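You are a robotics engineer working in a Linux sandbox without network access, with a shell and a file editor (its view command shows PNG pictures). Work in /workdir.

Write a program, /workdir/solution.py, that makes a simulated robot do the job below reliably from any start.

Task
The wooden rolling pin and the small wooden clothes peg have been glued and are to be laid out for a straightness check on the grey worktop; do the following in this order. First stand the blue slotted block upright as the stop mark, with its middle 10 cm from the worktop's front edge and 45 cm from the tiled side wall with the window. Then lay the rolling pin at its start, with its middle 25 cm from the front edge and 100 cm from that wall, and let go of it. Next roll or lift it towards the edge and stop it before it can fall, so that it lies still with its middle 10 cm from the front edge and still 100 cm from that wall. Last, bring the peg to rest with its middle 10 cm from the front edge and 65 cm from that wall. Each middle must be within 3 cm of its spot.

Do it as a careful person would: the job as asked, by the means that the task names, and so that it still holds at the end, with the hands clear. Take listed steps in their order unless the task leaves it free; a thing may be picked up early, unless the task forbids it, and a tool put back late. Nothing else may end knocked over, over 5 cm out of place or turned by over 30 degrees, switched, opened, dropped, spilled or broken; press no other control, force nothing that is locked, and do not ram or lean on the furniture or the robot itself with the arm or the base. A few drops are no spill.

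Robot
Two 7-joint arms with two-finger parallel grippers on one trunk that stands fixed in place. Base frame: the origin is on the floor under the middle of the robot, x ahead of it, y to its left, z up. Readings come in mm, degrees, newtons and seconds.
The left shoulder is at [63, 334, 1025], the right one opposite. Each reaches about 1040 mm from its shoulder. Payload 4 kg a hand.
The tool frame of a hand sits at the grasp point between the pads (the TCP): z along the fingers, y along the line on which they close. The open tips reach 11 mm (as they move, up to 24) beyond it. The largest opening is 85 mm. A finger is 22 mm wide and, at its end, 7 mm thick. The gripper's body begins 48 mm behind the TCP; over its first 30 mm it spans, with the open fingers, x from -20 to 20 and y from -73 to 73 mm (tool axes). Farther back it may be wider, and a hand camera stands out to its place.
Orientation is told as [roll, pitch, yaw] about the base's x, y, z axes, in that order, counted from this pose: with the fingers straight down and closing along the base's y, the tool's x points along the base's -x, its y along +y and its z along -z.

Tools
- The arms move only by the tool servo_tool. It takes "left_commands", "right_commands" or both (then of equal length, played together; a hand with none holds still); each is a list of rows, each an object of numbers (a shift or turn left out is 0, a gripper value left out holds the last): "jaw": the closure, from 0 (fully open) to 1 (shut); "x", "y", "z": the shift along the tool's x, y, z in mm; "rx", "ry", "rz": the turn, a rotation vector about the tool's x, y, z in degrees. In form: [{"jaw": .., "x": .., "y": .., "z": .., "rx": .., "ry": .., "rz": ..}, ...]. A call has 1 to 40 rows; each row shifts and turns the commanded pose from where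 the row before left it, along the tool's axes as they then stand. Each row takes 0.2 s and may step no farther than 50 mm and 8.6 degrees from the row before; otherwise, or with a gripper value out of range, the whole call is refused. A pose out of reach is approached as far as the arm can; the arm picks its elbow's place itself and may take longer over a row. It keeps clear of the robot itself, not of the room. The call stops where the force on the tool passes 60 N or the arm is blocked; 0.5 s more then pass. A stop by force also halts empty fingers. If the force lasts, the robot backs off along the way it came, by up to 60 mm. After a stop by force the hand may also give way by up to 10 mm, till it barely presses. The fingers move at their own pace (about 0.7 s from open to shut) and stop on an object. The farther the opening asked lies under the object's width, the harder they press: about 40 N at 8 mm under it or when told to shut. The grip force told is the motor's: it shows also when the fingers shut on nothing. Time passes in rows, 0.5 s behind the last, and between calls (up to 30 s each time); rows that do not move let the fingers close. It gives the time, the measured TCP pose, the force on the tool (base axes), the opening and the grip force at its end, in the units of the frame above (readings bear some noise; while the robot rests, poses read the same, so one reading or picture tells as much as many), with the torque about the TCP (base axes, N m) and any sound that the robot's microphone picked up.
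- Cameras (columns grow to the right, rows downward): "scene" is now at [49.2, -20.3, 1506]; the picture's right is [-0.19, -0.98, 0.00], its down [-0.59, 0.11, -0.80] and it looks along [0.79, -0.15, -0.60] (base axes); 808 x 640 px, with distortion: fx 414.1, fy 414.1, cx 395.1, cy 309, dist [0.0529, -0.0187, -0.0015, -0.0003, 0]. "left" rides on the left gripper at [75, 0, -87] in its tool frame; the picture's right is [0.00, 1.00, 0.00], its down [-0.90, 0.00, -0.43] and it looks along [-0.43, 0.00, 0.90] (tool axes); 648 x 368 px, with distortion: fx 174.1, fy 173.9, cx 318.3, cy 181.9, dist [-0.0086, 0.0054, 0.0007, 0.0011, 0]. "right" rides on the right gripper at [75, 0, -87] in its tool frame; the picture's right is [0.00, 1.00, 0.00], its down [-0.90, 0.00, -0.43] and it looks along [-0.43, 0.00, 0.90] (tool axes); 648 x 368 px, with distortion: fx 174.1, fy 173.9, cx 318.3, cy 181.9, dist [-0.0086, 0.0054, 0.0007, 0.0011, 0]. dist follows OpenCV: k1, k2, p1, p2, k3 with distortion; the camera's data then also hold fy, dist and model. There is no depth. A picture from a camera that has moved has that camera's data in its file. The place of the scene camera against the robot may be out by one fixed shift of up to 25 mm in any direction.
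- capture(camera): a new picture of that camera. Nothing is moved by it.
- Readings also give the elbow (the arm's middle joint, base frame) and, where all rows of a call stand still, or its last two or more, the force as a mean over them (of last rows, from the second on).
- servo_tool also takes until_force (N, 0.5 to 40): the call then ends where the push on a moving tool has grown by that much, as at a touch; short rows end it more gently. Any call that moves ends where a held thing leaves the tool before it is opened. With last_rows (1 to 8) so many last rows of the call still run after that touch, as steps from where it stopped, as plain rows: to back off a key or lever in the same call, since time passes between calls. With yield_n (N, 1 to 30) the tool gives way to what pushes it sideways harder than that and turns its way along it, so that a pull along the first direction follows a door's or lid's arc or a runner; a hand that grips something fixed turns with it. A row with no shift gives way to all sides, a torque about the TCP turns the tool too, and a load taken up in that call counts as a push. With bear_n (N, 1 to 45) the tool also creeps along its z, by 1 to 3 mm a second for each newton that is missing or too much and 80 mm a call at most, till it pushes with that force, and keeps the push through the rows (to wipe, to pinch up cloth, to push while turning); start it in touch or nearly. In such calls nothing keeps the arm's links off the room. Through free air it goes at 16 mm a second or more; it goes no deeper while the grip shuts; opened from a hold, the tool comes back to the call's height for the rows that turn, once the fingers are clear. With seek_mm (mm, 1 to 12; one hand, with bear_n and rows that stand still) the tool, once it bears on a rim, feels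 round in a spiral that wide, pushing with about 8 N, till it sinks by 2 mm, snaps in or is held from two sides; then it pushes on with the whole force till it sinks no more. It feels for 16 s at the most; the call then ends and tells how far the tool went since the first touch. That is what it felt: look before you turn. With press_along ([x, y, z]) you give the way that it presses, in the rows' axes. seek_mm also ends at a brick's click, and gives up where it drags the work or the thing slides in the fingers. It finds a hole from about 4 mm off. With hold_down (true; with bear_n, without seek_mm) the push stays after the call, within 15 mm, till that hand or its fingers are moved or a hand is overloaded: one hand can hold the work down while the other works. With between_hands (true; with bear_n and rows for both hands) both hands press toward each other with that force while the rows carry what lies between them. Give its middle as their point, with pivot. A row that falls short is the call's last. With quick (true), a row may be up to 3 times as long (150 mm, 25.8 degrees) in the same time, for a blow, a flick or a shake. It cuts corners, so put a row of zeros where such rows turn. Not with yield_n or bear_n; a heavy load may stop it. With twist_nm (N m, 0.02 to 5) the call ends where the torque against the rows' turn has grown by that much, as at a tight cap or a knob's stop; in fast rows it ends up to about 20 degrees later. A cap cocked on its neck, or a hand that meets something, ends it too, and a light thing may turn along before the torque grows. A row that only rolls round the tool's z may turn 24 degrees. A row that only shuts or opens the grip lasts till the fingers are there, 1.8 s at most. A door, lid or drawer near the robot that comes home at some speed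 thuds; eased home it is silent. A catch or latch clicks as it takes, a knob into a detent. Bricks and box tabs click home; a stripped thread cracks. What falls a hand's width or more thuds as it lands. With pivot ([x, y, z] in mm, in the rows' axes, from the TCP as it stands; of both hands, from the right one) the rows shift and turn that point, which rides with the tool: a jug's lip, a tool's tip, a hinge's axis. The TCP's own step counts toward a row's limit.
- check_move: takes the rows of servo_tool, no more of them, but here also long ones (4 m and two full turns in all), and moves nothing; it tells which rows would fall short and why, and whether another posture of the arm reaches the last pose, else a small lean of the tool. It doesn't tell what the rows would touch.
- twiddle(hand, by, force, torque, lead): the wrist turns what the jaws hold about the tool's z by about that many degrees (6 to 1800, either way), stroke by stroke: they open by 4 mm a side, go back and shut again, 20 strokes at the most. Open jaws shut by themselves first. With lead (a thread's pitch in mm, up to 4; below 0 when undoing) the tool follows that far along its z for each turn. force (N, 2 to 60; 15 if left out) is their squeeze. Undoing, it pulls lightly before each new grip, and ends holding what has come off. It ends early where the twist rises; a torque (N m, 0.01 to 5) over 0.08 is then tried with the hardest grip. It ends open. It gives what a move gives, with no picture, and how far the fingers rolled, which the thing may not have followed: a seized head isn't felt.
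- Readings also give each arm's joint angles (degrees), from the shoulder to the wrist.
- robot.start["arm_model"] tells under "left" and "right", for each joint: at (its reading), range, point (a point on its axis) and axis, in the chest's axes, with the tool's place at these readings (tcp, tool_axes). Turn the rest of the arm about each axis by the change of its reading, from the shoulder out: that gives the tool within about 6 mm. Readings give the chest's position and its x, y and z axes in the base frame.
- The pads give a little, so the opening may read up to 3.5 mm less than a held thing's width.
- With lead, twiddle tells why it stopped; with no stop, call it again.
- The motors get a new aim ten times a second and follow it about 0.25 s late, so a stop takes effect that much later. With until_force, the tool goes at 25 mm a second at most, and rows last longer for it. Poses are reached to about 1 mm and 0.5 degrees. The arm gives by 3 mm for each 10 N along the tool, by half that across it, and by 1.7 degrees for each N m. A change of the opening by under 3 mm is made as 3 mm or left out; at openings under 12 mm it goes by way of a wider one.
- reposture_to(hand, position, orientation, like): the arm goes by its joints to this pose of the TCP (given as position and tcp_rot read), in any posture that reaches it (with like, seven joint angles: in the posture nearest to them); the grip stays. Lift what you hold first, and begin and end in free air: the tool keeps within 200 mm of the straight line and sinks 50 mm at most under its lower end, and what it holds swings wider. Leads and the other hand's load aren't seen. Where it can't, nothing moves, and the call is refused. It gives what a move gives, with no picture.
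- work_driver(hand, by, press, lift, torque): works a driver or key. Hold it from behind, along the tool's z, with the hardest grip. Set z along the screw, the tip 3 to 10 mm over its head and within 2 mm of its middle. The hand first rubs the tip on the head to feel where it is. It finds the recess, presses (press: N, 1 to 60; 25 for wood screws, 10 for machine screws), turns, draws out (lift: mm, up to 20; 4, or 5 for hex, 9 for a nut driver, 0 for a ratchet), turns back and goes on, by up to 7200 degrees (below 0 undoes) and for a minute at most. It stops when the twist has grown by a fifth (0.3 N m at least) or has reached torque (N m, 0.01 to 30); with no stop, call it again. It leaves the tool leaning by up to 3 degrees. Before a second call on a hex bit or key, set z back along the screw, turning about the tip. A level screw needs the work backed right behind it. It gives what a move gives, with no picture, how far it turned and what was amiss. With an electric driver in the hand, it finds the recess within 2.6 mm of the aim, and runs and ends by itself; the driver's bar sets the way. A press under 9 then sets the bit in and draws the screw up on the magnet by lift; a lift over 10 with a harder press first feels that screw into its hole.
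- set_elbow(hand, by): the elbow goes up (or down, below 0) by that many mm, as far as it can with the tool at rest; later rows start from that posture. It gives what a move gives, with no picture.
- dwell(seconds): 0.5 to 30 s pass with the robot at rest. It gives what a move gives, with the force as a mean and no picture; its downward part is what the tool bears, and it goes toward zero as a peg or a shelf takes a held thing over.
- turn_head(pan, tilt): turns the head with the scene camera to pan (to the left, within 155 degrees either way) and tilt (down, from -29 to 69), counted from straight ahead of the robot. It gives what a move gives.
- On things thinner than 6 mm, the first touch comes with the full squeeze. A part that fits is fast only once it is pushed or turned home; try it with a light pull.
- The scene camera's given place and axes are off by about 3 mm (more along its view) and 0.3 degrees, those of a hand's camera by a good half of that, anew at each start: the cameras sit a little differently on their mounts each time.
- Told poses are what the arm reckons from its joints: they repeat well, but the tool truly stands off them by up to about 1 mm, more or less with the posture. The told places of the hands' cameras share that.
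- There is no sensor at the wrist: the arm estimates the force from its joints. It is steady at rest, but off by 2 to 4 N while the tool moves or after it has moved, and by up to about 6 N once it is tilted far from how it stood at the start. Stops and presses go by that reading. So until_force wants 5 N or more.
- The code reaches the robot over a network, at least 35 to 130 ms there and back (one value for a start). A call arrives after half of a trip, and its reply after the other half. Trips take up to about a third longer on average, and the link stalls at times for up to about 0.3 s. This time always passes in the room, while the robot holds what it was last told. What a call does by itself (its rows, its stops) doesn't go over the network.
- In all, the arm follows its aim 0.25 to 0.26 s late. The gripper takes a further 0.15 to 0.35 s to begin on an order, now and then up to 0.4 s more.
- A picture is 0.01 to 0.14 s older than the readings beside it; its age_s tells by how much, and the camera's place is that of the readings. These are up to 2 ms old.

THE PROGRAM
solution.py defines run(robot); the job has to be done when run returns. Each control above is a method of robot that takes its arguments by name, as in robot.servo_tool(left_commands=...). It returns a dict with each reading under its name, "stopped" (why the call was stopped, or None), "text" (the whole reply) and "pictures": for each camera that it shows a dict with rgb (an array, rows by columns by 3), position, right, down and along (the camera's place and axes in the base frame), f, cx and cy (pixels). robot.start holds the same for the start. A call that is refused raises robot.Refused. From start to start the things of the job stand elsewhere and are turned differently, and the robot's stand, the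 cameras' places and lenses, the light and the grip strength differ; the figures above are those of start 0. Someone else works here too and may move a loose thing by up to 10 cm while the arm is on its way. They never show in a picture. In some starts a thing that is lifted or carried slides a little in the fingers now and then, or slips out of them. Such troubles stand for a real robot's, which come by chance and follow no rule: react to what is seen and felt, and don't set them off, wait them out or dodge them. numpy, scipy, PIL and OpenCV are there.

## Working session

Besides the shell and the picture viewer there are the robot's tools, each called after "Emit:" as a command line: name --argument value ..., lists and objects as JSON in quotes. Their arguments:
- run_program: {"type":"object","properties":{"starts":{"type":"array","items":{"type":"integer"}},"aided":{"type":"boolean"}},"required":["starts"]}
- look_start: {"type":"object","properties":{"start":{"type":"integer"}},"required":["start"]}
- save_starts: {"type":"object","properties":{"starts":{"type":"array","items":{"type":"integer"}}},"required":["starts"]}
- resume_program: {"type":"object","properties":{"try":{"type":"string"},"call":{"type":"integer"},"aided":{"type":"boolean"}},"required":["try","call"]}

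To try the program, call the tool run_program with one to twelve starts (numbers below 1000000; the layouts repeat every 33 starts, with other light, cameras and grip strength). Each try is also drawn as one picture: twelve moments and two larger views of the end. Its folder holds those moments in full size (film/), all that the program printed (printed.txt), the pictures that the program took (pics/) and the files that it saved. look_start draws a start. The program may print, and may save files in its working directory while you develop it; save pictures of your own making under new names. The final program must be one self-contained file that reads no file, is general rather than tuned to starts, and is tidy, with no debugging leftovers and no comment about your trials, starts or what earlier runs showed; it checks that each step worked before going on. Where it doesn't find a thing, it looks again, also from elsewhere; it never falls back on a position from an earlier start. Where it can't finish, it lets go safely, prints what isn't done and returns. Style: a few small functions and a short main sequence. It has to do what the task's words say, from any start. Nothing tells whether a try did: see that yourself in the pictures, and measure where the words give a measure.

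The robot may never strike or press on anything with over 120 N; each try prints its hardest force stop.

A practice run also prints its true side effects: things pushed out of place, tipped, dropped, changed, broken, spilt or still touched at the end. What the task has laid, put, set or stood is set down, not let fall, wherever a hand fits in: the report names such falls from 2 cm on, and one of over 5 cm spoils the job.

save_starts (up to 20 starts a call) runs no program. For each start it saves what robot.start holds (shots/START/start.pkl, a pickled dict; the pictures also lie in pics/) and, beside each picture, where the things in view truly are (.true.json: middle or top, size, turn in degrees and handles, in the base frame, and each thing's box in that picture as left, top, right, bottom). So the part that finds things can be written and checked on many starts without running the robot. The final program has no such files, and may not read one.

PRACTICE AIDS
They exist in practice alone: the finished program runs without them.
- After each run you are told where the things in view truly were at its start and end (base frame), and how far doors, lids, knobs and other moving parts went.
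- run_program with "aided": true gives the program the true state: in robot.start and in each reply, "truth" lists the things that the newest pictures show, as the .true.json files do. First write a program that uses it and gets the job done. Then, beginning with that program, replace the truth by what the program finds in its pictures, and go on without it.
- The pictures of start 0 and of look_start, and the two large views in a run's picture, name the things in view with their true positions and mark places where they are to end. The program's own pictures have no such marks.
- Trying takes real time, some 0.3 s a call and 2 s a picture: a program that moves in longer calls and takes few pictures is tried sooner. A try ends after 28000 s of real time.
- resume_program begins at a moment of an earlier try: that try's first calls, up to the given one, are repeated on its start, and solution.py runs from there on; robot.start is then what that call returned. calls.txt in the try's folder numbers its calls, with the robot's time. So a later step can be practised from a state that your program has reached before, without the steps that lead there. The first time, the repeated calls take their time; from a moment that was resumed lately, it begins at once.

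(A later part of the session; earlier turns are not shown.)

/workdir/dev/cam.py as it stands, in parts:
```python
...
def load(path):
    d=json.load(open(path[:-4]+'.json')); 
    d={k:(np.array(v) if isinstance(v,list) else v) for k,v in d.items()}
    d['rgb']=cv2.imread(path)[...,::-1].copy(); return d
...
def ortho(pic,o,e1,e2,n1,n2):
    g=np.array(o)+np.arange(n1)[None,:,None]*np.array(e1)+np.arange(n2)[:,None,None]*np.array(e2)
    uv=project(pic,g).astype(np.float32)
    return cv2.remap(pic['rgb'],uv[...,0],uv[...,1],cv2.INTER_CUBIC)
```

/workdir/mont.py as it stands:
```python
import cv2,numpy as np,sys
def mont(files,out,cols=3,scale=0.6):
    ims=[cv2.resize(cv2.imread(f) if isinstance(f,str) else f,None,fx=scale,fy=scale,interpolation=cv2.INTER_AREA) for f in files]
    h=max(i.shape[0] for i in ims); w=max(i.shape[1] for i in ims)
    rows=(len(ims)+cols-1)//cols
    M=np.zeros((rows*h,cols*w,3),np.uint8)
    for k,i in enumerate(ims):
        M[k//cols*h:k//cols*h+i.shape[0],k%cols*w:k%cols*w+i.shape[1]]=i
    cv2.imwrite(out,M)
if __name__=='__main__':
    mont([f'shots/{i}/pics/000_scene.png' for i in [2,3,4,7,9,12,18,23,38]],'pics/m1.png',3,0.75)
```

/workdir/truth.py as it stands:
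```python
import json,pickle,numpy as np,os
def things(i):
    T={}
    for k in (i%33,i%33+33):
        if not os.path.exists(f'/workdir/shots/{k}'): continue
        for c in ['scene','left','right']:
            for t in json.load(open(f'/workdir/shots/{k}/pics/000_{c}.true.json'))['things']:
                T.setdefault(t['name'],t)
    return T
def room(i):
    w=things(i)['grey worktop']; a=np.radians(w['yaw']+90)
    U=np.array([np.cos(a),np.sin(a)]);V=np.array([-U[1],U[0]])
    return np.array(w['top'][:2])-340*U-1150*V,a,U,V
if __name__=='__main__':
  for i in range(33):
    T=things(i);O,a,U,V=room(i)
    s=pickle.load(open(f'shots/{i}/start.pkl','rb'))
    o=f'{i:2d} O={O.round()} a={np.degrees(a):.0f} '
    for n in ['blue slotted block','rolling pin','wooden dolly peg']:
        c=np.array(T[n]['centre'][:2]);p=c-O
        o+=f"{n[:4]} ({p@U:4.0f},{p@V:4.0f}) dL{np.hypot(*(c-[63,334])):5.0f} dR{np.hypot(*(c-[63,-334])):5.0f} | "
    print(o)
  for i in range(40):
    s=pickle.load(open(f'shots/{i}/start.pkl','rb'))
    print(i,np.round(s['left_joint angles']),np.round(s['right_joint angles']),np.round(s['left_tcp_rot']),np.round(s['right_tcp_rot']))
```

Emit:
run_program --starts '[1,2,3,4,5,7,8,9,12,18,23,28]' --aided true

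```text
start 1: the program ran to its end; ended at 34 s after 17 calls; force stops 0; side effects: none; picture: runs/006_start1/film.png
truly, at the start (base frame, mm): blue slotted block middle [1044.0, -469.0, 1013.0], turned -90.0 degrees; grey worktop top [840.0, 200.0, 920.0], turned -90.0 degrees; rolling pin middle [929.0, -118.0, 948.0], turned 0.0 degrees; wooden dolly peg middle [717.0, -399.0, 927.0], turned -90.0 degrees
truly, at the end (base frame, mm): blue slotted block middle [1044.0, -469.0, 1013.0], turned -90.0 degrees; grey worktop top [840.0, 200.0, 920.0], turned -90.0 degrees; rolling pin middle [929.0, -118.0, 948.0], turned 0.0 degrees; wooden dolly peg middle [717.0, -399.0, 927.0], turned -90.0 degrees
truly, parts that move: kitchen scale tare button slides from 0 (shut) to 2 (open) mm: -0 at the start, -0 to -0 on the way, -0 at the end
jump [ 450.  334. 1380.] [  0. -13.   0.  72.   0.  77.  -0.] t 7.9 stop None [450.2, 334.4, 1379.9] [0.0, 44.8, 179.9] q [0.0, -13.1, 1.2, 71.5, -0.8, 76.9, 1.3]
jump [ 480. -334. 1290.] [  0. -14.   0.  90.   0.  59.  -0.] t 16.4 stop None [480.5, -333.8, 1290.1] [-0.1, 45.1, -179.9] q [0.2, -14.3, 1.2, 90.4, -0.6, 58.9, 1.2]
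go [ 480.  335. 1220.] 0.0 30 t 18.3 stop None [480.4, 334.9, 1220.2] [0.0, 30.1, -179.8] q [-0.2, -6.3, 0.8, 88.0, -0.3, 68.2, 0.8]
go [ 450  334 1380] 0 45 t 20.1 stop None [449.5, 334.0, 1379.9] [-0.3, 45.0, 179.6] q [0.1, -13.3, 1.1, 71.7, -0.6, 76.6, 1.3]
go [ 480. -335. 1220.] 0.0 30 t 21.4 stop None [479.7, -334.7, 1219.7] [0.1, 29.9, 179.9] q [0.3, -6.3, 1.2, 88.1, -0.2, 68.3, 0.8]
go [ 540. -535. 1230.] -45.0 75 t 24.7 stop None [540.3, -534.8, 1230.0] [-0.2, 75.0, 134.8] q [-31.6, -1.4, -31.6, 116.6, 94.3, 43.0, -111.3]
go [ 650. -535. 1240.] -45.0 75 t 26.2 stop None [650.4, -535.5, 1239.2] [-0.2, 74.9, 134.7] q [-25.0, 14.7, -32.5, 98.9, 95.4, 52.1, -105.3]
go [ 580. -535. 1350.] -45.0 75 t 27.8 stop None [579.3, -535.4, 1350.6] [-0.4, 75.0, 134.8] q [-30.8, -0.1, -31.2, 92.7, 71.5, 46.2, -79.0]
jump [ 590. -435. 1300.] [-19.   0.   0.  80. -18.  53.  24.] t 33.9 stop None [590.2, -434.7, 1300.0] [0.3, 49.9, -179.9] q [-40.7, 0.9, -21.3, 79.3, -17.9, 53.0, 24.1]

start 2: the program ran to its end; ended at 33 s after 17 calls; force stops 0; side effects: none; picture: runs/006_start2/film.png
truly, at the start (base frame, mm): blue slotted block middle [840.0, -785.0, 1013.0], turned -90.0 degrees; grey worktop top [740.0, 50.0, 920.0], turned -90.0 degrees; rolling pin middle [744.0, -99.0, 948.0], turned 0.0 degrees; wooden dolly peg middle [806.0, -466.0, 927.0], turned -90.0 degrees; orange half middle [715.0, 75.0, 949.0], turned -90.0 degrees
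truly, at the end (base frame, mm): blue slotted block middle [840.0, -785.0, 1013.0], turned -90.0 degrees; grey worktop top [740.0, 50.0, 920.0], turned -90.0 degrees; rolling pin middle [744.0, -99.0, 948.0], turned 0.0 degrees; wooden dolly peg middle [806.0, -466.0, 927.0], turned -90.0 degrees
truly, parts that move: kitchen scale tare button slides from 0 (shut) to 2 (open) mm: -0 at the start, -0 to -0 on the way, -0 at the end
jump [ 450.  334. 1380.] [  0. -13.   0.  72.   0.  77.  -0.] t 7.3 stop None [450.1, 334.2, 1379.6] [0.1, 44.9, -180.0] q [0.6, -13.3, 1.5, 71.7, -0.4, 76.7, 1.0]
jump [ 480. -334. 1290.] [  0. -14.   0.  90.   0.  59.  -0.] t 15.3 stop None [480.6, -334.2, 1290.3] [-0.1, 45.0, 179.8] q [0.6, -14.2, 1.3, 90.2, -0.3, 59.1, 0.8]
go [ 380.  335. 1220.] 0.0 30 t 17.2 stop None [380.1, 334.5, 1219.9] [-0.1, 30.3, 179.9] q [0.1, -19.9, 1.1, 97.7, -0.1, 72.0, 1.1]
go [ 450  334 1380] 0 45 t 19.1 stop None [450.7, 335.0, 1379.9] [0.1, 44.6, -179.9] q [0.5, -13.0, 1.6, 71.3, -0.6, 77.1, 1.1]
go [ 380. -335. 1220.] 0.0 30 t 20.6 stop None [379.8, -335.6, 1220.3] [0.1, 29.9, 180.0] q [0.3, -19.7, 1.3, 97.3, 0.0, 72.5, 1.0]
go [ 540. -535. 1230.] -45.0 75 t 24.0 stop None [540.7, -533.9, 1229.8] [-0.1, 74.9, 135.4] q [-101.6, -26.2, -72.4, 116.0, 71.0, 5.8, -98.6]
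go [ 650. -535. 1240.] -45.0 75 t 25.4 stop None [650.2, -536.0, 1240.7] [-0.4, 74.9, 134.6] q [-131.2, -25.0, -107.2, 98.1, 61.3, 15.6, -90.3]
go [ 580. -535. 1350.] -45.0 75 t 27.3 stop None [579.5, -534.3, 1349.7] [-0.1, 75.1, 134.8] q [-111.2, -2.0, -107.1, 92.2, 68.8, 42.0, -77.3]
jump [ 590. -435. 1300.] [-19.   0.   0.  80. -18.  53.  24.] t 33.3 stop None [589.8, -435.1, 1300.4] [0.0, 49.8, 179.8] q [-37.8, 0.8, -18.3, 79.3, -18.2, 53.2, 24.1]

start 3: the program ran to its end; ended at 33 s after 17 calls; force stops 0; side effects: none; picture: runs/006_start3/film.png
truly, at the start (base frame, mm): blue slotted block middle [823.0, -731.0, 1013.0], turned -90.0 degrees; grey worktop top [890.0, 150.0, 920.0], turned -90.0 degrees; rolling pin middle [944.0, -201.0, 948.0], turned 0.0 degrees; wooden dolly peg middle [739.0, -432.0, 927.0], turned -90.0 degrees; dishwasher water valve middle [347.0, -928.0, 1029.0], turned to 180.0 degrees (shut 0.0, open 180.0); orange half middle [865.0, 175.0, 949.0], turned -90.0 degrees; orange half middle [865.0, 255.0, 949.0], turned -90.0 degrees; top baking drawer middle [783.0, 174.0, 793.0], slid to 0.0 (shut 0.0, open 400.0)
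truly, at the end (base frame, mm): blue slotted block middle [823.0, -731.0, 1013.0], turned -90.0 degrees; grey worktop top [890.0, 150.0, 920.0], turned -90.0 degrees; rolling pin middle [944.0, -201.0, 948.0], turned 0.0 degrees; wooden dolly peg middle [739.0, -432.0, 927.0], turned -90.0 degrees
truly, parts that move: dishwasher water valve turns from 0 (shut) to 180 (open) degrees: 180 at the start, 180 to 180 on the way, 180 at the end; top baking drawer slides from 0 (shut) to 400 (open) mm: 0 at the start, 0 to 0 on the way, 0 at the end; kitchen scale tare button slides from 0 (shut) to 2 (open) mm: -0 at the start, -0 to -0 on the way, -0 at the end
jump [ 450.  334. 1380.] [  0. -13.   0.  72.   0.  77.  -0.] t 8.0 stop None [449.9, 333.9, 1380.1] [-0.2, 45.0, 179.8] q [0.1, -13.3, 1.0, 71.7, -0.4, 76.6, 1.0]
jump [ 480. -334. 1290.] [  0. -14.   0.  90.   0.  59.  -0.] t 14.6 stop None [480.2, -333.6, 1290.3] [0.3, 45.2, -180.0] q [-0.9, -14.4, 0.1, 90.4, -0.5, 58.8, 1.0]
go [ 530.  335. 1220.] 0.0 30 t 16.7 stop None [529.8, 334.5, 1219.4] [0.4, 30.0, -179.8] q [0.1, 0.5, 1.4, 81.8, -1.0, 67.7, 1.4]
go [ 450  334 1380] 0 45 t 18.9 stop None [450.1, 333.7, 1380.7] [-0.4, 45.1, 179.7] q [0.2, -13.3, 0.9, 71.7, -0.2, 76.5, 0.9]
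go [ 530. -335. 1220.] 0.0 30 t 20.3 stop None [529.8, -334.9, 1219.2] [-0.2, 29.9, -180.0] q [-0.5, 0.6, 0.9, 81.7, -1.0, 67.8, 1.6]
go [ 540. -535. 1230.] -45.0 75 t 23.6 stop None [540.4, -535.1, 1230.9] [0.8, 74.9, 135.9] q [-17.8, -1.7, -18.2, 116.8, 94.0, 43.3, -110.6]
go [ 650. -535. 1240.] -45.0 75 t 25.3 stop None [649.3, -535.2, 1239.6] [0.0, 75.1, 134.9] q [-14.2, 13.0, -18.6, 99.4, 93.4, 48.4, -105.9]
go [ 580. -535. 1350.] -45.0 75 t 27.1 stop None [580.3, -535.1, 1350.6] [-0.1, 75.0, 135.0] q [-17.4, -0.3, -18.1, 92.9, 71.7, 46.6, -79.3]
jump [ 590. -435. 1300.] [-19.   0.   0.  80. -18.  53.  24.] t 33.3 stop None [589.7, -435.6, 1300.4] [-0.1, 49.8, 180.0] q [-27.2, 0.5, -7.2, 79.5, -19.0, 53.5, 24.8]

start 4: the program ran to its end; ended at 38 s after 17 calls; force stops 0; side effects: none; picture: runs/006_start4/film.png
truly, at the start (base frame, mm): blue slotted block middle [912.0, 249.0, 1013.0], turned -45.0 degrees; grey worktop top [488.0, 700.0, 920.0], turned -45.0 degrees; rolling pin middle [823.0, 488.0, 948.0], turned 45.0 degrees; wooden dolly peg middle [946.0, 388.0, 927.0], turned -45.0 degrees
truly, at the end (base frame, mm): blue slotted block middle [912.0, 249.0, 1013.0], turned -45.0 degrees; grey worktop top [488.0, 700.0, 920.0], turned -45.0 degrees; rolling pin middle [823.0, 488.0, 948.0], turned 45.0 degrees; wooden dolly peg middle [946.0, 388.0, 927.0], turned -45.0 degrees
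jump [ 450.  334. 1380.] [  0. -13.   0.  72.   0.  77.  -0.] t 8.6 stop None [449.4, 333.8, 1380.1] [0.2, 45.0, -179.6] q [-1.1, -13.4, 0.3, 71.8, -1.0, 76.5, 1.1]
jump [ 480. -334. 1290.] [  0. -14.   0.  90.   0.  59.  -0.] t 16.1 stop None [480.2, -334.3, 1289.8] [0.1, 45.1, -179.8] q [1.6, -14.4, 2.0, 90.4, 0.1, 58.8, 0.7]
go [ 202.  477. 1220.] 45.0 30 t 19.1 stop None [202.2, 478.4, 1220.3] [-0.3, 30.2, -135.4] q [-18.7, -35.9, 5.1, 103.0, 13.8, 84.4, -19.0]
go [ 450  334 1380] 0 45 t 21.9 stop None [451.1, 334.1, 1380.3] [0.1, 45.0, -179.9] q [0.3, -13.2, 1.3, 71.6, -0.5, 76.6, 0.9]
go [ 537.  142. 1220.] 45.0 30 t 25.5 stop None [538.3, 142.3, 1221.1] [0.1, 30.1, -135.1] q [35.7, 33.5, -24.6, 37.8, 17.6, 80.7, -6.3]
go [ 664.  -14. 1230.] 0.0 75 t 28.7 stop None [663.5, -14.0, 1228.3] [-0.1, 74.8, 179.8] q [69.0, 21.7, 32.8, 91.2, 79.5, 32.8, -102.1]
go [ 742.   64. 1240.] 0.0 75 t 30.4 stop None [742.7, 65.0, 1240.6] [-0.3, 74.9, 179.9] q [58.0, 35.5, 24.1, 65.0, 61.2, 35.9, -82.5]
go [ 693.   15. 1350.] 0.0 75 t 32.2 stop None [691.6, 13.8, 1350.4] [-0.3, 74.9, 179.8] q [57.3, 23.2, 19.6, 64.1, 55.6, 43.6, -67.3]
jump [ 629.   92. 1300.] [ 33.  25.   0.  48. -11.  58.  14.] t 37.3 stop None [629.1, 92.9, 1300.1] [-0.3, 50.0, -135.1] q [30.8, 24.7, -2.6, 48.4, -10.0, 58.1, 13.7]

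start 5: the program ran to its end; ended at 34 s after 17 calls; force stops 0; side effects: none; picture: runs/006_start5/film.png
truly, at the start (base frame, mm): blue slotted block middle [755.0, -477.0, 1013.0], turned -90.0 degrees; grey worktop top [840.0, 100.0, 920.0], turned -90.0 degrees; rolling pin middle [950.0, -146.0, 948.0], turned 0.0 degrees; wooden dolly peg middle [928.0, -497.0, 927.0], turned -90.0 degrees
truly, at the end (base frame, mm): blue slotted block middle [755.0, -477.0, 1013.0], turned -90.0 degrees; grey worktop top [840.0, 100.0, 920.0], turned -90.0 degrees; rolling pin middle [950.0, -146.0, 948.0], turned 0.0 degrees; wooden dolly peg middle [928.0, -497.0, 927.0], turned -90.0 degrees
truly, parts that move: kitchen scale tare button slides from 0 (shut) to 2 (open) mm: -0 at the start, -0 to -0 on the way, -0 at the end
jump [ 450.  334. 1380.] [  0. -13.   0.  72.   0.  77.  -0.] t 7.4 stop None [450.1, 333.4, 1380.1] [-0.1, 44.8, 179.7] q [1.9, -13.2, 2.1, 71.5, 0.1, 76.9, 0.7]
jump [ 480. -334. 1290.] [  0. -14.   0.  90.   0.  59.  -0.] t 15.6 stop None [479.8, -333.8, 1289.9] [0.2, 45.1, -179.6] q [2.3, -14.4, 2.5, 90.4, 0.4, 59.0, 0.6]
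go [ 480.  335. 1220.] 0.0 30 t 17.6 stop None [480.6, 334.9, 1219.9] [0.3, 30.3, -179.6] q [1.4, -6.5, 2.4, 88.4, -0.4, 67.7, 0.8]
go [ 450  334 1380] 0 45 t 19.5 stop None [450.0, 333.5, 1381.1] [-0.4, 44.9, 179.5] q [1.7, -13.2, 1.9, 71.4, 0.3, 76.9, 0.7]
go [ 480. -335. 1220.] 0.0 30 t 20.9 stop None [479.4, -335.0, 1220.1] [-0.2, 29.9, 179.7] q [2.2, -6.4, 3.1, 88.1, -0.2, 68.4, 0.8]
go [ 540. -535. 1230.] -45.0 75 t 24.1 stop None [540.3, -534.7, 1229.8] [-0.5, 75.2, 134.4] q [-30.6, -1.3, -30.8, 116.7, 94.6, 43.4, -111.9]
go [ 650. -535. 1240.] -45.0 75 t 25.7 stop None [650.7, -534.6, 1239.3] [-0.2, 74.8, 135.0] q [-26.7, 15.0, -34.7, 98.8, 95.6, 52.5, -105.0]
go [ 580. -535. 1350.] -45.0 75 t 27.4 stop None [579.6, -535.2, 1350.9] [-0.4, 74.9, 134.5] q [-32.7, 0.2, -33.6, 92.4, 71.8, 47.0, -79.3]
jump [ 590. -435. 1300.] [-19.   0.   0.  80. -18.  53.  24.] t 33.5 stop None [590.5, -435.3, 1300.2] [0.2, 49.7, -180.0] q [-43.0, 1.1, -23.8, 79.0, -17.7, 53.3, 23.8]

start 7: the program ran to its end; ended at 32 s after 17 calls; force stops 0; side effects: none; picture: runs/006_start7/film.png
truly, at the start (base frame, mm): blue slotted block middle [687.0, -653.0, 1013.0], turned -90.0 degrees; grey worktop top [840.0, 150.0, 920.0], turned -90.0 degrees; rolling pin middle [970.0, -172.0, 948.0], turned 0.0 degrees; wooden dolly peg middle [642.0, -270.0, 927.0], turned -90.0 degrees; dishwasher water valve middle [297.0, -928.0, 1029.0], turned to 180.0 degrees (shut 0.0, open 180.0)
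truly, at the end (base frame, mm): blue slotted block middle [687.0, -653.0, 1013.0], turned -90.0 degrees; grey worktop top [840.0, 150.0, 920.0], turned -90.0 degrees; rolling pin middle [970.0, -172.0, 948.0], turned 0.0 degrees; wooden dolly peg middle [642.0, -270.0, 927.0], turned -90.0 degrees
truly, parts that move: dishwasher water valve turns from 0 (shut) to 180 (open) degrees: 180 at the start, 180 to 180 on the way, 180 at the end; kitchen scale tare button slides from 0 (shut) to 2 (open) mm: -0 at the start, -0 to -0 on the way, -0 at the end
jump [ 450.  334. 1380.] [  0. -13.   0.  72.   0.  77.  -0.] t 7.7 stop None [449.8, 333.8, 1380.0] [0.2, 45.0, -179.8] q [1.0, -13.4, 1.6, 71.8, -0.2, 76.6, 0.6]
jump [ 480. -334. 1290.] [  0. -14.   0.  90.   0.  59.  -0.] t 14.1 stop None [479.8, -334.1, 1290.2] [0.0, 45.2, 179.8] q [1.3, -14.5, 1.6, 90.5, 0.3, 58.7, 0.2]
go [ 480.  335. 1220.] 0.0 30 t 16.0 stop None [480.6, 334.8, 1219.7] [-0.1, 29.9, 179.9] q [0.8, -6.1, 1.7, 87.9, -0.3, 68.4, 1.1]
go [ 450  334 1380] 0 45 t 17.9 stop None [449.4, 334.7, 1380.5] [0.2, 44.9, -179.9] q [0.9, -13.2, 1.7, 71.5, -0.4, 76.9, 0.9]
go [ 480. -335. 1220.] 0.0 30 t 19.2 stop None [479.7, -335.0, 1219.9] [0.1, 29.8, -179.8] q [1.6, -6.2, 2.5, 87.9, -0.2, 68.5, 1.2]
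go [ 540. -535. 1230.] -45.0 75 t 22.6 stop None [540.9, -534.2, 1229.7] [-0.2, 74.8, 135.0] q [-31.5, -1.4, -31.5, 116.5, 94.1, 42.6, -111.1]
go [ 650. -535. 1240.] -45.0 75 t 24.0 stop None [649.6, -535.9, 1239.8] [-0.5, 75.2, 134.4] q [-26.7, 15.0, -34.7, 99.1, 96.2, 53.0, -105.8]
go [ 580. -535. 1350.] -45.0 75 t 25.6 stop None [580.3, -534.9, 1351.2] [0.0, 75.0, 135.0] q [-32.7, 0.2, -33.5, 92.3, 71.8, 46.8, -79.1]
jump [ 590. -435. 1300.] [-19.   0.   0.  80. -18.  53.  24.] t 31.7 stop None [590.1, -435.3, 1300.3] [-0.4, 49.9, 179.5] q [-43.5, 1.0, -23.9, 79.2, -18.4, 53.2, 24.1]

start 8: the program ran to its end; ended at 32 s after 17 calls; force stops 0; side effects: none; picture: runs/006_start8/film.png
truly, at the start (base frame, mm): blue slotted block middle [874.0, -794.0, 1013.0], turned -90.0 degrees; grey worktop top [840.0, 150.0, 920.0], turned -90.0 degrees; rolling pin middle [818.0, -205.0, 948.0], turned 0.0 degrees; wooden dolly peg middle [906.0, -370.0, 927.0], turned -90.0 degrees; dishwasher water valve middle [297.0, -928.0, 1029.0], turned to 180.0 degrees (shut 0.0, open 180.0)
truly, at the end (base frame, mm): blue slotted block middle [874.0, -794.0, 1013.0], turned -90.0 degrees; grey worktop top [840.0, 150.0, 920.0], turned -90.0 degrees; rolling pin middle [818.0, -205.0, 948.0], turned 0.0 degrees; wooden dolly peg middle [906.0, -370.0, 927.0], turned -90.0 degrees
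truly, parts that move: dishwasher water valve turns from 0 (shut) to 180 (open) degrees: 180 at the start, 180 to 180 on the way, 180 at the end; kitchen scale tare button slides from 0 (shut) to 2 (open) mm: -0 at the start, -0 to -0 on the way, -0 at the end
jump [ 450.  334. 1380.] [  0. -13.   0.  72.   0.  77.  -0.] t 7.7 stop None [449.9, 333.9, 1380.4] [0.0, 44.9, 179.8] q [0.2, -13.2, 1.3, 71.6, -0.7, 76.8, 1.2]
jump [ 480. -334. 1290.] [  0. -14.   0.  90.   0.  59.  -0.] t 14.2 stop None [480.2, -333.6, 1290.1] [0.1, 45.0, -180.0] q [-1.4, -14.2, 0.0, 90.1, -1.1, 59.2, 1.5]
go [ 480.  335. 1220.] 0.0 30 t 16.1 stop None [480.5, 334.7, 1219.3] [-0.2, 30.0, -179.9] q [0.0, -6.2, 0.9, 88.2, -0.1, 68.0, 0.7]
go [ 450  334 1380] 0 45 t 18.0 stop None [449.4, 334.5, 1380.6] [0.2, 45.0, 179.9] q [0.2, -13.3, 1.6, 71.6, -1.0, 76.7, 1.5]
go [ 480. -335. 1220.] 0.0 30 t 19.3 stop None [480.1, -335.0, 1219.8] [-0.3, 30.0, 179.9] q [-1.3, -6.3, 0.3, 88.1, -1.0, 68.2, 1.7]
go [ 540. -535. 1230.] -45.0 75 t 22.6 stop None [539.4, -534.6, 1231.3] [1.4, 75.2, 136.6] q [-30.8, -1.7, -30.7, 116.7, 94.4, 42.8, -111.0]
go [ 650. -535. 1240.] -45.0 75 t 24.0 stop None [650.2, -536.7, 1239.9] [-0.5, 75.0, 134.2] q [-26.8, 15.2, -34.9, 98.6, 95.7, 53.2, -105.2]
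go [ 580. -535. 1350.] -45.0 75 t 25.6 stop None [579.8, -534.4, 1350.4] [-0.5, 75.1, 134.8] q [-33.0, 0.0, -33.6, 92.8, 72.0, 46.3, -79.5]
jump [ 590. -435. 1300.] [-19.   0.   0.  80. -18.  53.  24.] t 31.7 stop None [590.3, -435.1, 1300.0] [0.0, 50.0, 179.8] q [-43.4, 0.9, -24.0, 79.4, -18.0, 52.9, 24.0]

start 9: the program ran to its end; ended at 32 s after 17 calls; force stops 0; side effects: none; picture: runs/006_start9/film.png
truly, at the start (base frame, mm): blue slotted block middle [651.0, -663.0, 1013.0], turned -90.0 degrees; grey worktop top [840.0, 150.0, 920.0], turned -90.0 degrees; rolling pin middle [932.0, 39.0, 948.0], turned 0.0 degrees; wooden dolly peg middle [653.0, -417.0, 927.0], turned -90.0 degrees; dishwasher water valve middle [297.0, -928.0, 1029.0], turned to 180.0 degrees (shut 0.0, open 180.0)
truly, at the end (base frame, mm): blue slotted block middle [651.0, -663.0, 1013.0], turned -90.0 degrees; grey worktop top [840.0, 150.0, 920.0], turned -90.0 degrees; rolling pin middle [932.0, 39.0, 948.0], turned 0.0 degrees; wooden dolly peg middle [653.0, -417.0, 927.0], turned -90.0 degrees
truly, parts that move: dishwasher water valve turns from 0 (shut) to 180 (open) degrees: 180 at the start, 180 to 180 on the way, 180 at the end; kitchen scale tare button slides from 0 (shut) to 2 (open) mm: -0 at the start, -0 to -0 on the way, -0 at the end
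jump [ 450.  334. 1380.] [  0. -13.   0.  72.   0.  77.  -0.] t 7.9 stop None [449.6, 334.2, 1379.6] [-0.2, 45.0, 179.7] q [0.4, -13.4, 1.3, 71.8, -0.4, 76.6, 1.2]
jump [ 480. -334. 1290.] [  0. -14.   0.  90.   0.  59.  -0.] t 14.3 stop None [479.7, -334.0, 1290.1] [0.1, 45.1, 179.9] q [-1.1, -14.4, 0.1, 90.4, -0.7, 58.9, 1.2]
go [ 480.  335. 1220.] 0.0 30 t 16.3 stop None [480.5, 334.5, 1220.1] [0.1, 30.2, -179.8] q [0.1, -6.4, 1.1, 88.2, -0.4, 68.0, 0.9]
go [ 450  334 1380] 0 45 t 18.1 stop None [450.0, 334.1, 1380.1] [0.3, 44.8, -179.6] q [0.2, -13.1, 1.2, 71.4, -0.6, 77.0, 0.8]
go [ 480. -335. 1220.] 0.0 30 t 19.5 stop None [479.6, -334.6, 1219.6] [-0.3, 29.7, -179.8] q [-0.9, -6.1, 0.6, 87.9, -1.2, 68.5, 2.0]
go [ 540. -535. 1230.] -45.0 75 t 22.9 stop None [539.0, -535.1, 1231.7] [-0.1, 75.4, 134.6] q [-30.3, -1.4, -30.6, 116.8, 94.8, 43.7, -111.9]
go [ 650. -535. 1240.] -45.0 75 t 24.4 stop None [650.1, -535.5, 1239.1] [0.1, 75.1, 135.1] q [-26.9, 15.0, -34.9, 99.1, 96.2, 52.8, -105.5]
go [ 580. -535. 1350.] -45.0 75 t 26.0 stop None [580.5, -534.5, 1351.1] [-0.2, 75.1, 134.9] q [-33.0, 0.2, -33.8, 92.4, 71.9, 46.6, -79.2]
jump [ 590. -435. 1300.] [-19.   0.   0.  80. -18.  53.  24.] t 32.1 stop None [589.9, -435.2, 1300.3] [0.2, 49.8, -179.9] q [-43.6, 1.0, -24.2, 79.2, -18.0, 53.2, 24.2]

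start 12: the program ran to its end; ended at 37 s after 17 calls; force stops 0; side effects: none; picture: runs/006_start12/film.png
truly, at the start (base frame, mm): blue slotted block middle [890.0, 2.0, 1013.0], turned -45.0 degrees; grey worktop top [452.0, 736.0, 920.0], turned -45.0 degrees; rolling pin middle [676.0, 654.0, 948.0], turned 45.0 degrees; wooden dolly peg middle [884.0, 514.0, 927.0], turned -45.0 degrees; orange half middle [417.0, 736.0, 949.0], turned -45.0 degrees
truly, at the end (base frame, mm): blue slotted block middle [890.0, 2.0, 1013.0], turned -45.0 degrees; grey worktop top [452.0, 736.0, 920.0], turned -45.0 degrees; rolling pin middle [676.0, 654.0, 948.0], turned 45.0 degrees; wooden dolly peg middle [884.0, 514.0, 927.0], turned -45.0 degrees
truly, parts that move: dishwasher water valve turns from 0 (shut) to 180 (open) degrees: 180 at the start, 180 to 180 on the way, 180 at the end
jump [ 450.  334. 1380.] [  0. -13.   0.  72.   0.  77.  -0.] t 9.2 stop None [450.3, 334.1, 1379.6] [0.2, 44.9, 180.0] q [1.0, -13.3, 1.8, 71.7, -0.5, 76.7, 1.0]
jump [ 480. -334. 1290.] [  0. -14.   0.  90.   0.  59.  -0.] t 16.0 stop None [479.9, -334.4, 1290.0] [0.2, 45.0, -179.9] q [-1.1, -14.3, 0.2, 90.2, -0.9, 59.1, 1.5]
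go [ 202.  477. 1220.] 45.0 30 t 18.8 stop None [201.5, 477.8, 1220.1] [0.2, 30.2, -134.8] q [-18.3, -36.0, 5.2, 103.0, 13.8, 84.5, -19.8]
go [ 450  334 1380] 0 45 t 21.6 stop None [451.0, 332.7, 1379.1] [0.0, 44.6, 179.6] q [0.9, -13.0, 1.5, 71.4, -0.4, 77.0, 1.0]
go [ 537.  142. 1220.] 45.0 30 t 25.1 stop None [536.8, 142.3, 1221.1] [0.1, 30.3, -135.0] q [34.8, 33.2, -26.7, 38.8, 19.0, 80.1, -6.9]
go [ 664.  -14. 1230.] 0.0 75 t 28.1 stop None [664.5, -13.3, 1229.3] [-0.3, 74.9, 179.9] q [69.1, 21.7, 33.2, 91.2, 79.6, 32.1, -102.2]
go [ 742.   64. 1240.] 0.0 75 t 29.6 stop None [743.2, 64.1, 1240.2] [-0.1, 74.7, 179.8] q [57.9, 35.6, 24.1, 64.7, 60.7, 36.1, -82.0]
go [ 693.   15. 1350.] 0.0 75 t 31.4 stop None [691.5, 14.6, 1349.8] [1.5, 75.1, -178.6] q [57.6, 23.4, 19.9, 64.1, 56.0, 43.6, -67.4]
jump [ 629.   92. 1300.] [ 33.  25.   0.  48. -11.  58.  14.] t 36.4 stop None [629.0, 92.8, 1300.2] [0.0, 50.2, -135.2] q [30.7, 24.5, -3.3, 48.9, -9.1, 57.4, 13.2]

start 18: the program ran to its end; ended at 33 s after 17 calls; force stops 0; side effects: none; picture: runs/006_start18/film.png
truly, at the start (base frame, mm): blue slotted block middle [742.0, -577.0, 1013.0], turned -90.0 degrees; grey worktop top [740.0, 50.0, 920.0], turned -90.0 degrees; rolling pin middle [780.0, -283.0, 948.0], turned 0.0 degrees; wooden dolly peg middle [443.0, -368.0, 927.0], turned -90.0 degrees; orange half middle [715.0, 75.0, 949.0], turned -90.0 degrees; orange half middle [715.0, 155.0, 949.0], turned -90.0 degrees; top baking drawer middle [633.0, 74.0, 793.0], slid to 0.0 (shut 0.0, open 400.0); beech serving board middle [755.0, 115.0, 926.0], turned -90.0 degrees
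truly, at the end (base frame, mm): blue slotted block middle [742.0, -577.0, 1013.0], turned -90.0 degrees; grey worktop top [740.0, 50.0, 920.0], turned -90.0 degrees; rolling pin middle [780.0, -283.0, 948.0], turned 0.0 degrees; wooden dolly peg middle [443.0, -368.0, 927.0], turned -90.0 degrees
truly, parts that move: top baking drawer slides from 0 (shut) to 400 (open) mm: 0 at the start, 0 to 0 on the way, 0 at the end; kitchen scale tare button slides from 0 (shut) to 2 (open) mm: -0 at the start, -0 to -0 on the way, -0 at the end
jump [ 450.  334. 1380.] [  0. -13.   0.  72.   0.  77.  -0.] t 7.4 stop None [450.1, 333.6, 1379.5] [-0.2, 45.1, 179.9] q [0.6, -13.4, 1.2, 71.9, -0.1, 76.4, 0.7]
jump [ 480. -334. 1290.] [  0. -14.   0.  90.   0.  59.  -0.] t 15.2 stop None [480.2, -333.8, 1290.6] [-0.2, 45.0, -180.0] q [-1.2, -14.2, 0.4, 90.1, -1.4, 59.2, 1.9]
go [ 380.  335. 1220.] 0.0 30 t 17.1 stop None [379.3, 334.6, 1220.0] [-0.1, 30.0, 180.0] q [0.1, -19.8, 1.1, 97.5, -0.1, 72.4, 1.0]
go [ 450  334 1380] 0 45 t 18.9 stop None [450.0, 335.1, 1380.9] [0.3, 44.9, -179.8] q [0.5, -13.2, 1.7, 71.4, -0.6, 76.9, 1.0]
go [ 380. -335. 1220.] 0.0 30 t 20.5 stop None [379.9, -335.4, 1219.8] [0.4, 29.9, 179.9] q [-1.7, -19.7, -0.1, 97.3, -0.4, 72.4, 1.4]
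go [ 540. -535. 1230.] -45.0 75 t 23.9 stop None [540.3, -534.3, 1229.8] [-0.7, 74.7, 134.6] q [-100.8, -25.1, -72.9, 115.9, 73.4, 7.3, -100.7]
go [ 650. -535. 1240.] -45.0 75 t 25.3 stop None [650.4, -534.6, 1239.6] [-0.7, 75.3, 134.3] q [-131.2, -25.0, -107.7, 98.7, 65.3, 15.8, -94.4]
go [ 580. -535. 1350.] -45.0 75 t 27.0 stop None [580.6, -535.8, 1350.5] [-0.6, 74.9, 134.5] q [-110.6, -2.3, -105.5, 91.8, 67.4, 41.3, -76.2]
jump [ 590. -435. 1300.] [-19.   0.   0.  80. -18.  53.  24.] t 32.9 stop None [590.0, -434.9, 1299.9] [0.1, 49.8, 180.0] q [-53.5, 1.4, -34.6, 79.0, -17.3, 53.0, 23.7]

start 23: the program ran to its end; ended at 37 s after 17 calls; force stops 0; side effects: none; picture: runs/006_start23/film.png
truly, at the start (base frame, mm): blue slotted block middle [863.0, 5.0, 1013.0], turned -45.0 degrees; grey worktop top [559.0, 559.0, 920.0], turned -45.0 degrees; rolling pin middle [816.0, 489.0, 948.0], turned 45.0 degrees; wooden dolly peg middle [914.0, 147.0, 927.0], turned -45.0 degrees
truly, at the end (base frame, mm): blue slotted block middle [863.0, 5.0, 1013.0], turned -45.0 degrees; grey worktop top [559.0, 559.0, 920.0], turned -45.0 degrees; rolling pin middle [816.0, 489.0, 948.0], turned 45.0 degrees; wooden dolly peg middle [914.0, 147.0, 927.0], turned -45.0 degrees
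truly, parts that move: kitchen scale tare button slides from 0 (shut) to 2 (open) mm: -0 at the start, -0 to -0 on the way, -0 at the end
jump [ 450.  334. 1380.] [  0. -13.   0.  72.   0.  77.  -0.] t 8.3 stop None [450.4, 334.4, 1379.8] [-0.1, 44.9, -179.9] q [1.5, -13.2, 1.8, 71.7, 0.3, 76.7, 0.3]
jump [ 480. -334. 1290.] [  0. -14.   0.  90.   0.  59.  -0.] t 16.2 stop None [480.0, -333.9, 1289.5] [0.2, 44.9, -180.0] q [0.2, -14.3, 0.9, 90.3, -0.1, 59.0, 0.7]
go [ 167.  442. 1220.] 45.0 30 t 19.0 stop None [166.4, 441.3, 1218.7] [0.1, 29.9, -135.1] q [-18.9, -41.7, 1.0, 103.6, 12.7, 90.5, -21.7]
go [ 450  334 1380] 0 45 t 21.7 stop None [450.6, 334.0, 1381.3] [-0.5, 45.1, 179.6] q [0.0, -13.2, 0.8, 71.5, -0.2, 76.6, 1.0]
go [ 502.  107. 1220.] 45.0 30 t 25.0 stop None [500.9, 107.2, 1221.3] [0.1, 30.3, -134.8] q [30.6, 24.4, -26.7, 53.3, 15.0, 74.4, -7.3]
go [ 629.  -49. 1230.] 0.0 75 t 28.0 stop None [629.6, -48.3, 1229.9] [0.5, 74.7, -179.5] q [46.2, 13.9, 0.4, 98.8, 91.3, 43.8, -106.9]
go [ 707.   29. 1240.] 0.0 75 t 29.5 stop None [707.2, 28.7, 1239.8] [-1.0, 75.2, 179.0] q [45.5, 27.7, -0.4, 76.8, 83.7, 44.3, -95.9]
go [ 658.  -20. 1350.] 0.0 75 t 31.2 stop None [657.8, -20.3, 1350.4] [-0.3, 75.2, 179.7] q [42.9, 16.1, -4.2, 73.8, 71.1, 48.7, -76.4]
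jump [ 594.   57. 1300.] [ 32.  17.   0.  60. -13.  55.  16.] t 36.6 stop None [593.8, 57.3, 1300.2] [-0.1, 49.8, -135.1] q [28.4, 17.0, -3.8, 59.8, -11.3, 54.9, 15.8]

start 28: the program ran to its end; ended at 34 s after 17 calls; force stops 0; side effects: none; picture: runs/006_start28/film.png
truly, at the start (base frame, mm): blue slotted block middle [814.0, -846.0, 1013.0], turned -90.0 degrees; grey worktop top [740.0, 50.0, 920.0], turned -90.0 degrees; rolling pin middle [755.0, -220.0, 948.0], turned 0.0 degrees; wooden dolly peg middle [682.0, -369.0, 927.0], turned -90.0 degrees; orange half middle [715.0, 75.0, 949.0], turned -90.0 degrees; orange half middle [715.0, 155.0, 949.0], turned -90.0 degrees; beech serving board middle [755.0, 115.0, 926.0], turned -90.0 degrees; orange half middle [793.0, 75.0, 949.0], turned -90.0 degrees; top baking drawer middle [633.0, 74.0, 793.0], slid to 0.0 (shut 0.0, open 400.0); orange half middle [793.0, 155.0, 949.0], turned -90.0 degrees
truly, at the end (base frame, mm): blue slotted block middle [814.0, -846.0, 1013.0], turned -90.0 degrees; grey worktop top [740.0, 50.0, 920.0], turned -90.0 degrees; rolling pin middle [755.0, -220.0, 948.0], turned 0.0 degrees; wooden dolly peg middle [682.0, -369.0, 927.0], turned -90.0 degrees
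truly, parts that move: top baking drawer slides from 0 (shut) to 400 (open) mm: 0 at the start, 0 to 0 on the way, 0 at the end; kitchen scale tare button slides from 0 (shut) to 2 (open) mm: -0 at the start, -0 to -0 on the way, -0 at the end
jump [ 450.  334. 1380.] [  0. -13.   0.  72.   0.  77.  -0.] t 7.6 stop None [450.0, 333.9, 1380.1] [-0.2, 45.0, 179.9] q [1.3, -13.3, 1.6, 71.8, 0.2, 76.5, 0.4]
jump [ 480. -334. 1290.] [  0. -14.   0.  90.   0.  59.  -0.] t 15.3 stop None [479.8, -334.2, 1290.1] [-0.2, 44.9, 179.7] q [-1.2, -14.2, 0.2, 90.1, -1.2, 59.2, 1.5]
go [ 380.  335. 1220.] 0.0 30 t 17.4 stop None [380.2, 335.2, 1219.6] [0.0, 30.2, -180.0] q [0.9, -19.9, 1.7, 97.6, 0.1, 72.1, 0.8]
go [ 450  334 1380] 0 45 t 19.3 stop None [450.5, 334.3, 1380.2] [0.4, 44.8, -179.7] q [1.3, -13.1, 2.0, 71.4, -0.4, 76.9, 0.7]
go [ 380. -335. 1220.] 0.0 30 t 20.9 stop None [380.2, -335.0, 1219.3] [0.2, 30.2, -179.8] q [-1.4, -19.8, 0.4, 97.7, -0.7, 71.9, 2.0]
go [ 540. -535. 1230.] -45.0 75 t 24.3 stop None [540.4, -535.0, 1230.0] [1.0, 74.7, 136.0] q [-101.4, -25.7, -73.0, 115.7, 70.0, 7.2, -97.2]
go [ 650. -535. 1240.] -45.0 75 t 25.9 stop None [649.7, -535.3, 1240.5] [-1.2, 75.1, 133.8] q [-130.8, -25.3, -106.6, 98.4, 61.9, 15.2, -91.3]
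go [ 580. -535. 1350.] -45.0 75 t 27.6 stop None [580.4, -534.9, 1349.7] [0.1, 75.3, 135.2] q [-110.6, -2.2, -106.0, 92.4, 68.9, 41.4, -77.4]
jump [ 590. -435. 1300.] [-19.   0.   0.  80. -18.  53.  24.] t 33.5 stop None [589.8, -435.1, 1300.4] [0.0, 49.8, 179.8] q [-30.8, 0.6, -11.0, 79.4, -18.5, 53.4, 24.3]
```

```bash
cd /workdir; ls runs/006_start3/pics | grep png; cat > dev/t3.py <<'E'
import sys,glob; sys.path[:0]=['dev','.']
from cam import *
from truth import room
from mont import mont
ims=[]
for i in [3,4,7,12,23,28]:
    f=sorted(glob.glob(f'runs/006_start{i}/pics/*.png'))[3:]
    O,a,U,V=room(i);U=np.r_[U,0];V=np.r_[V,0];O=np.r_[O,920]
    row=[]
    for k in [0,1,3]:
        p=load(f[k]); im=ortho(p,O+750*U+1650*V,-4*V,-4*U,450,260)
        im=(255*(im/255.)**.7).astype(np.uint8)
        for x in (5,445): cv2.circle(im,(x,188),2,(0,255,0),-1)
        cv2.circle(im,(412,188),2,(0,255,0),-1)
        row.append(im)
    p=load(f[4]); im=ortho(p,O+700*U+[0,0,600],-3*U,(0,0,-3),450,260)
    im=(255*(im/255.)**.5).astype(np.uint8); row.append(im)
    ims.append(np.hstack(row))
cv2.imwrite('pics/a.png',np.vstack(ims)[...,::-1])
E
python3 dev/t3.py
```

```text
000_left.png
000_right.png
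000_scene.png
005_left.png
006_right.png
008_left.png
012_right.png
014_right.png
016_right.png
019_right.png
022_right.png
```

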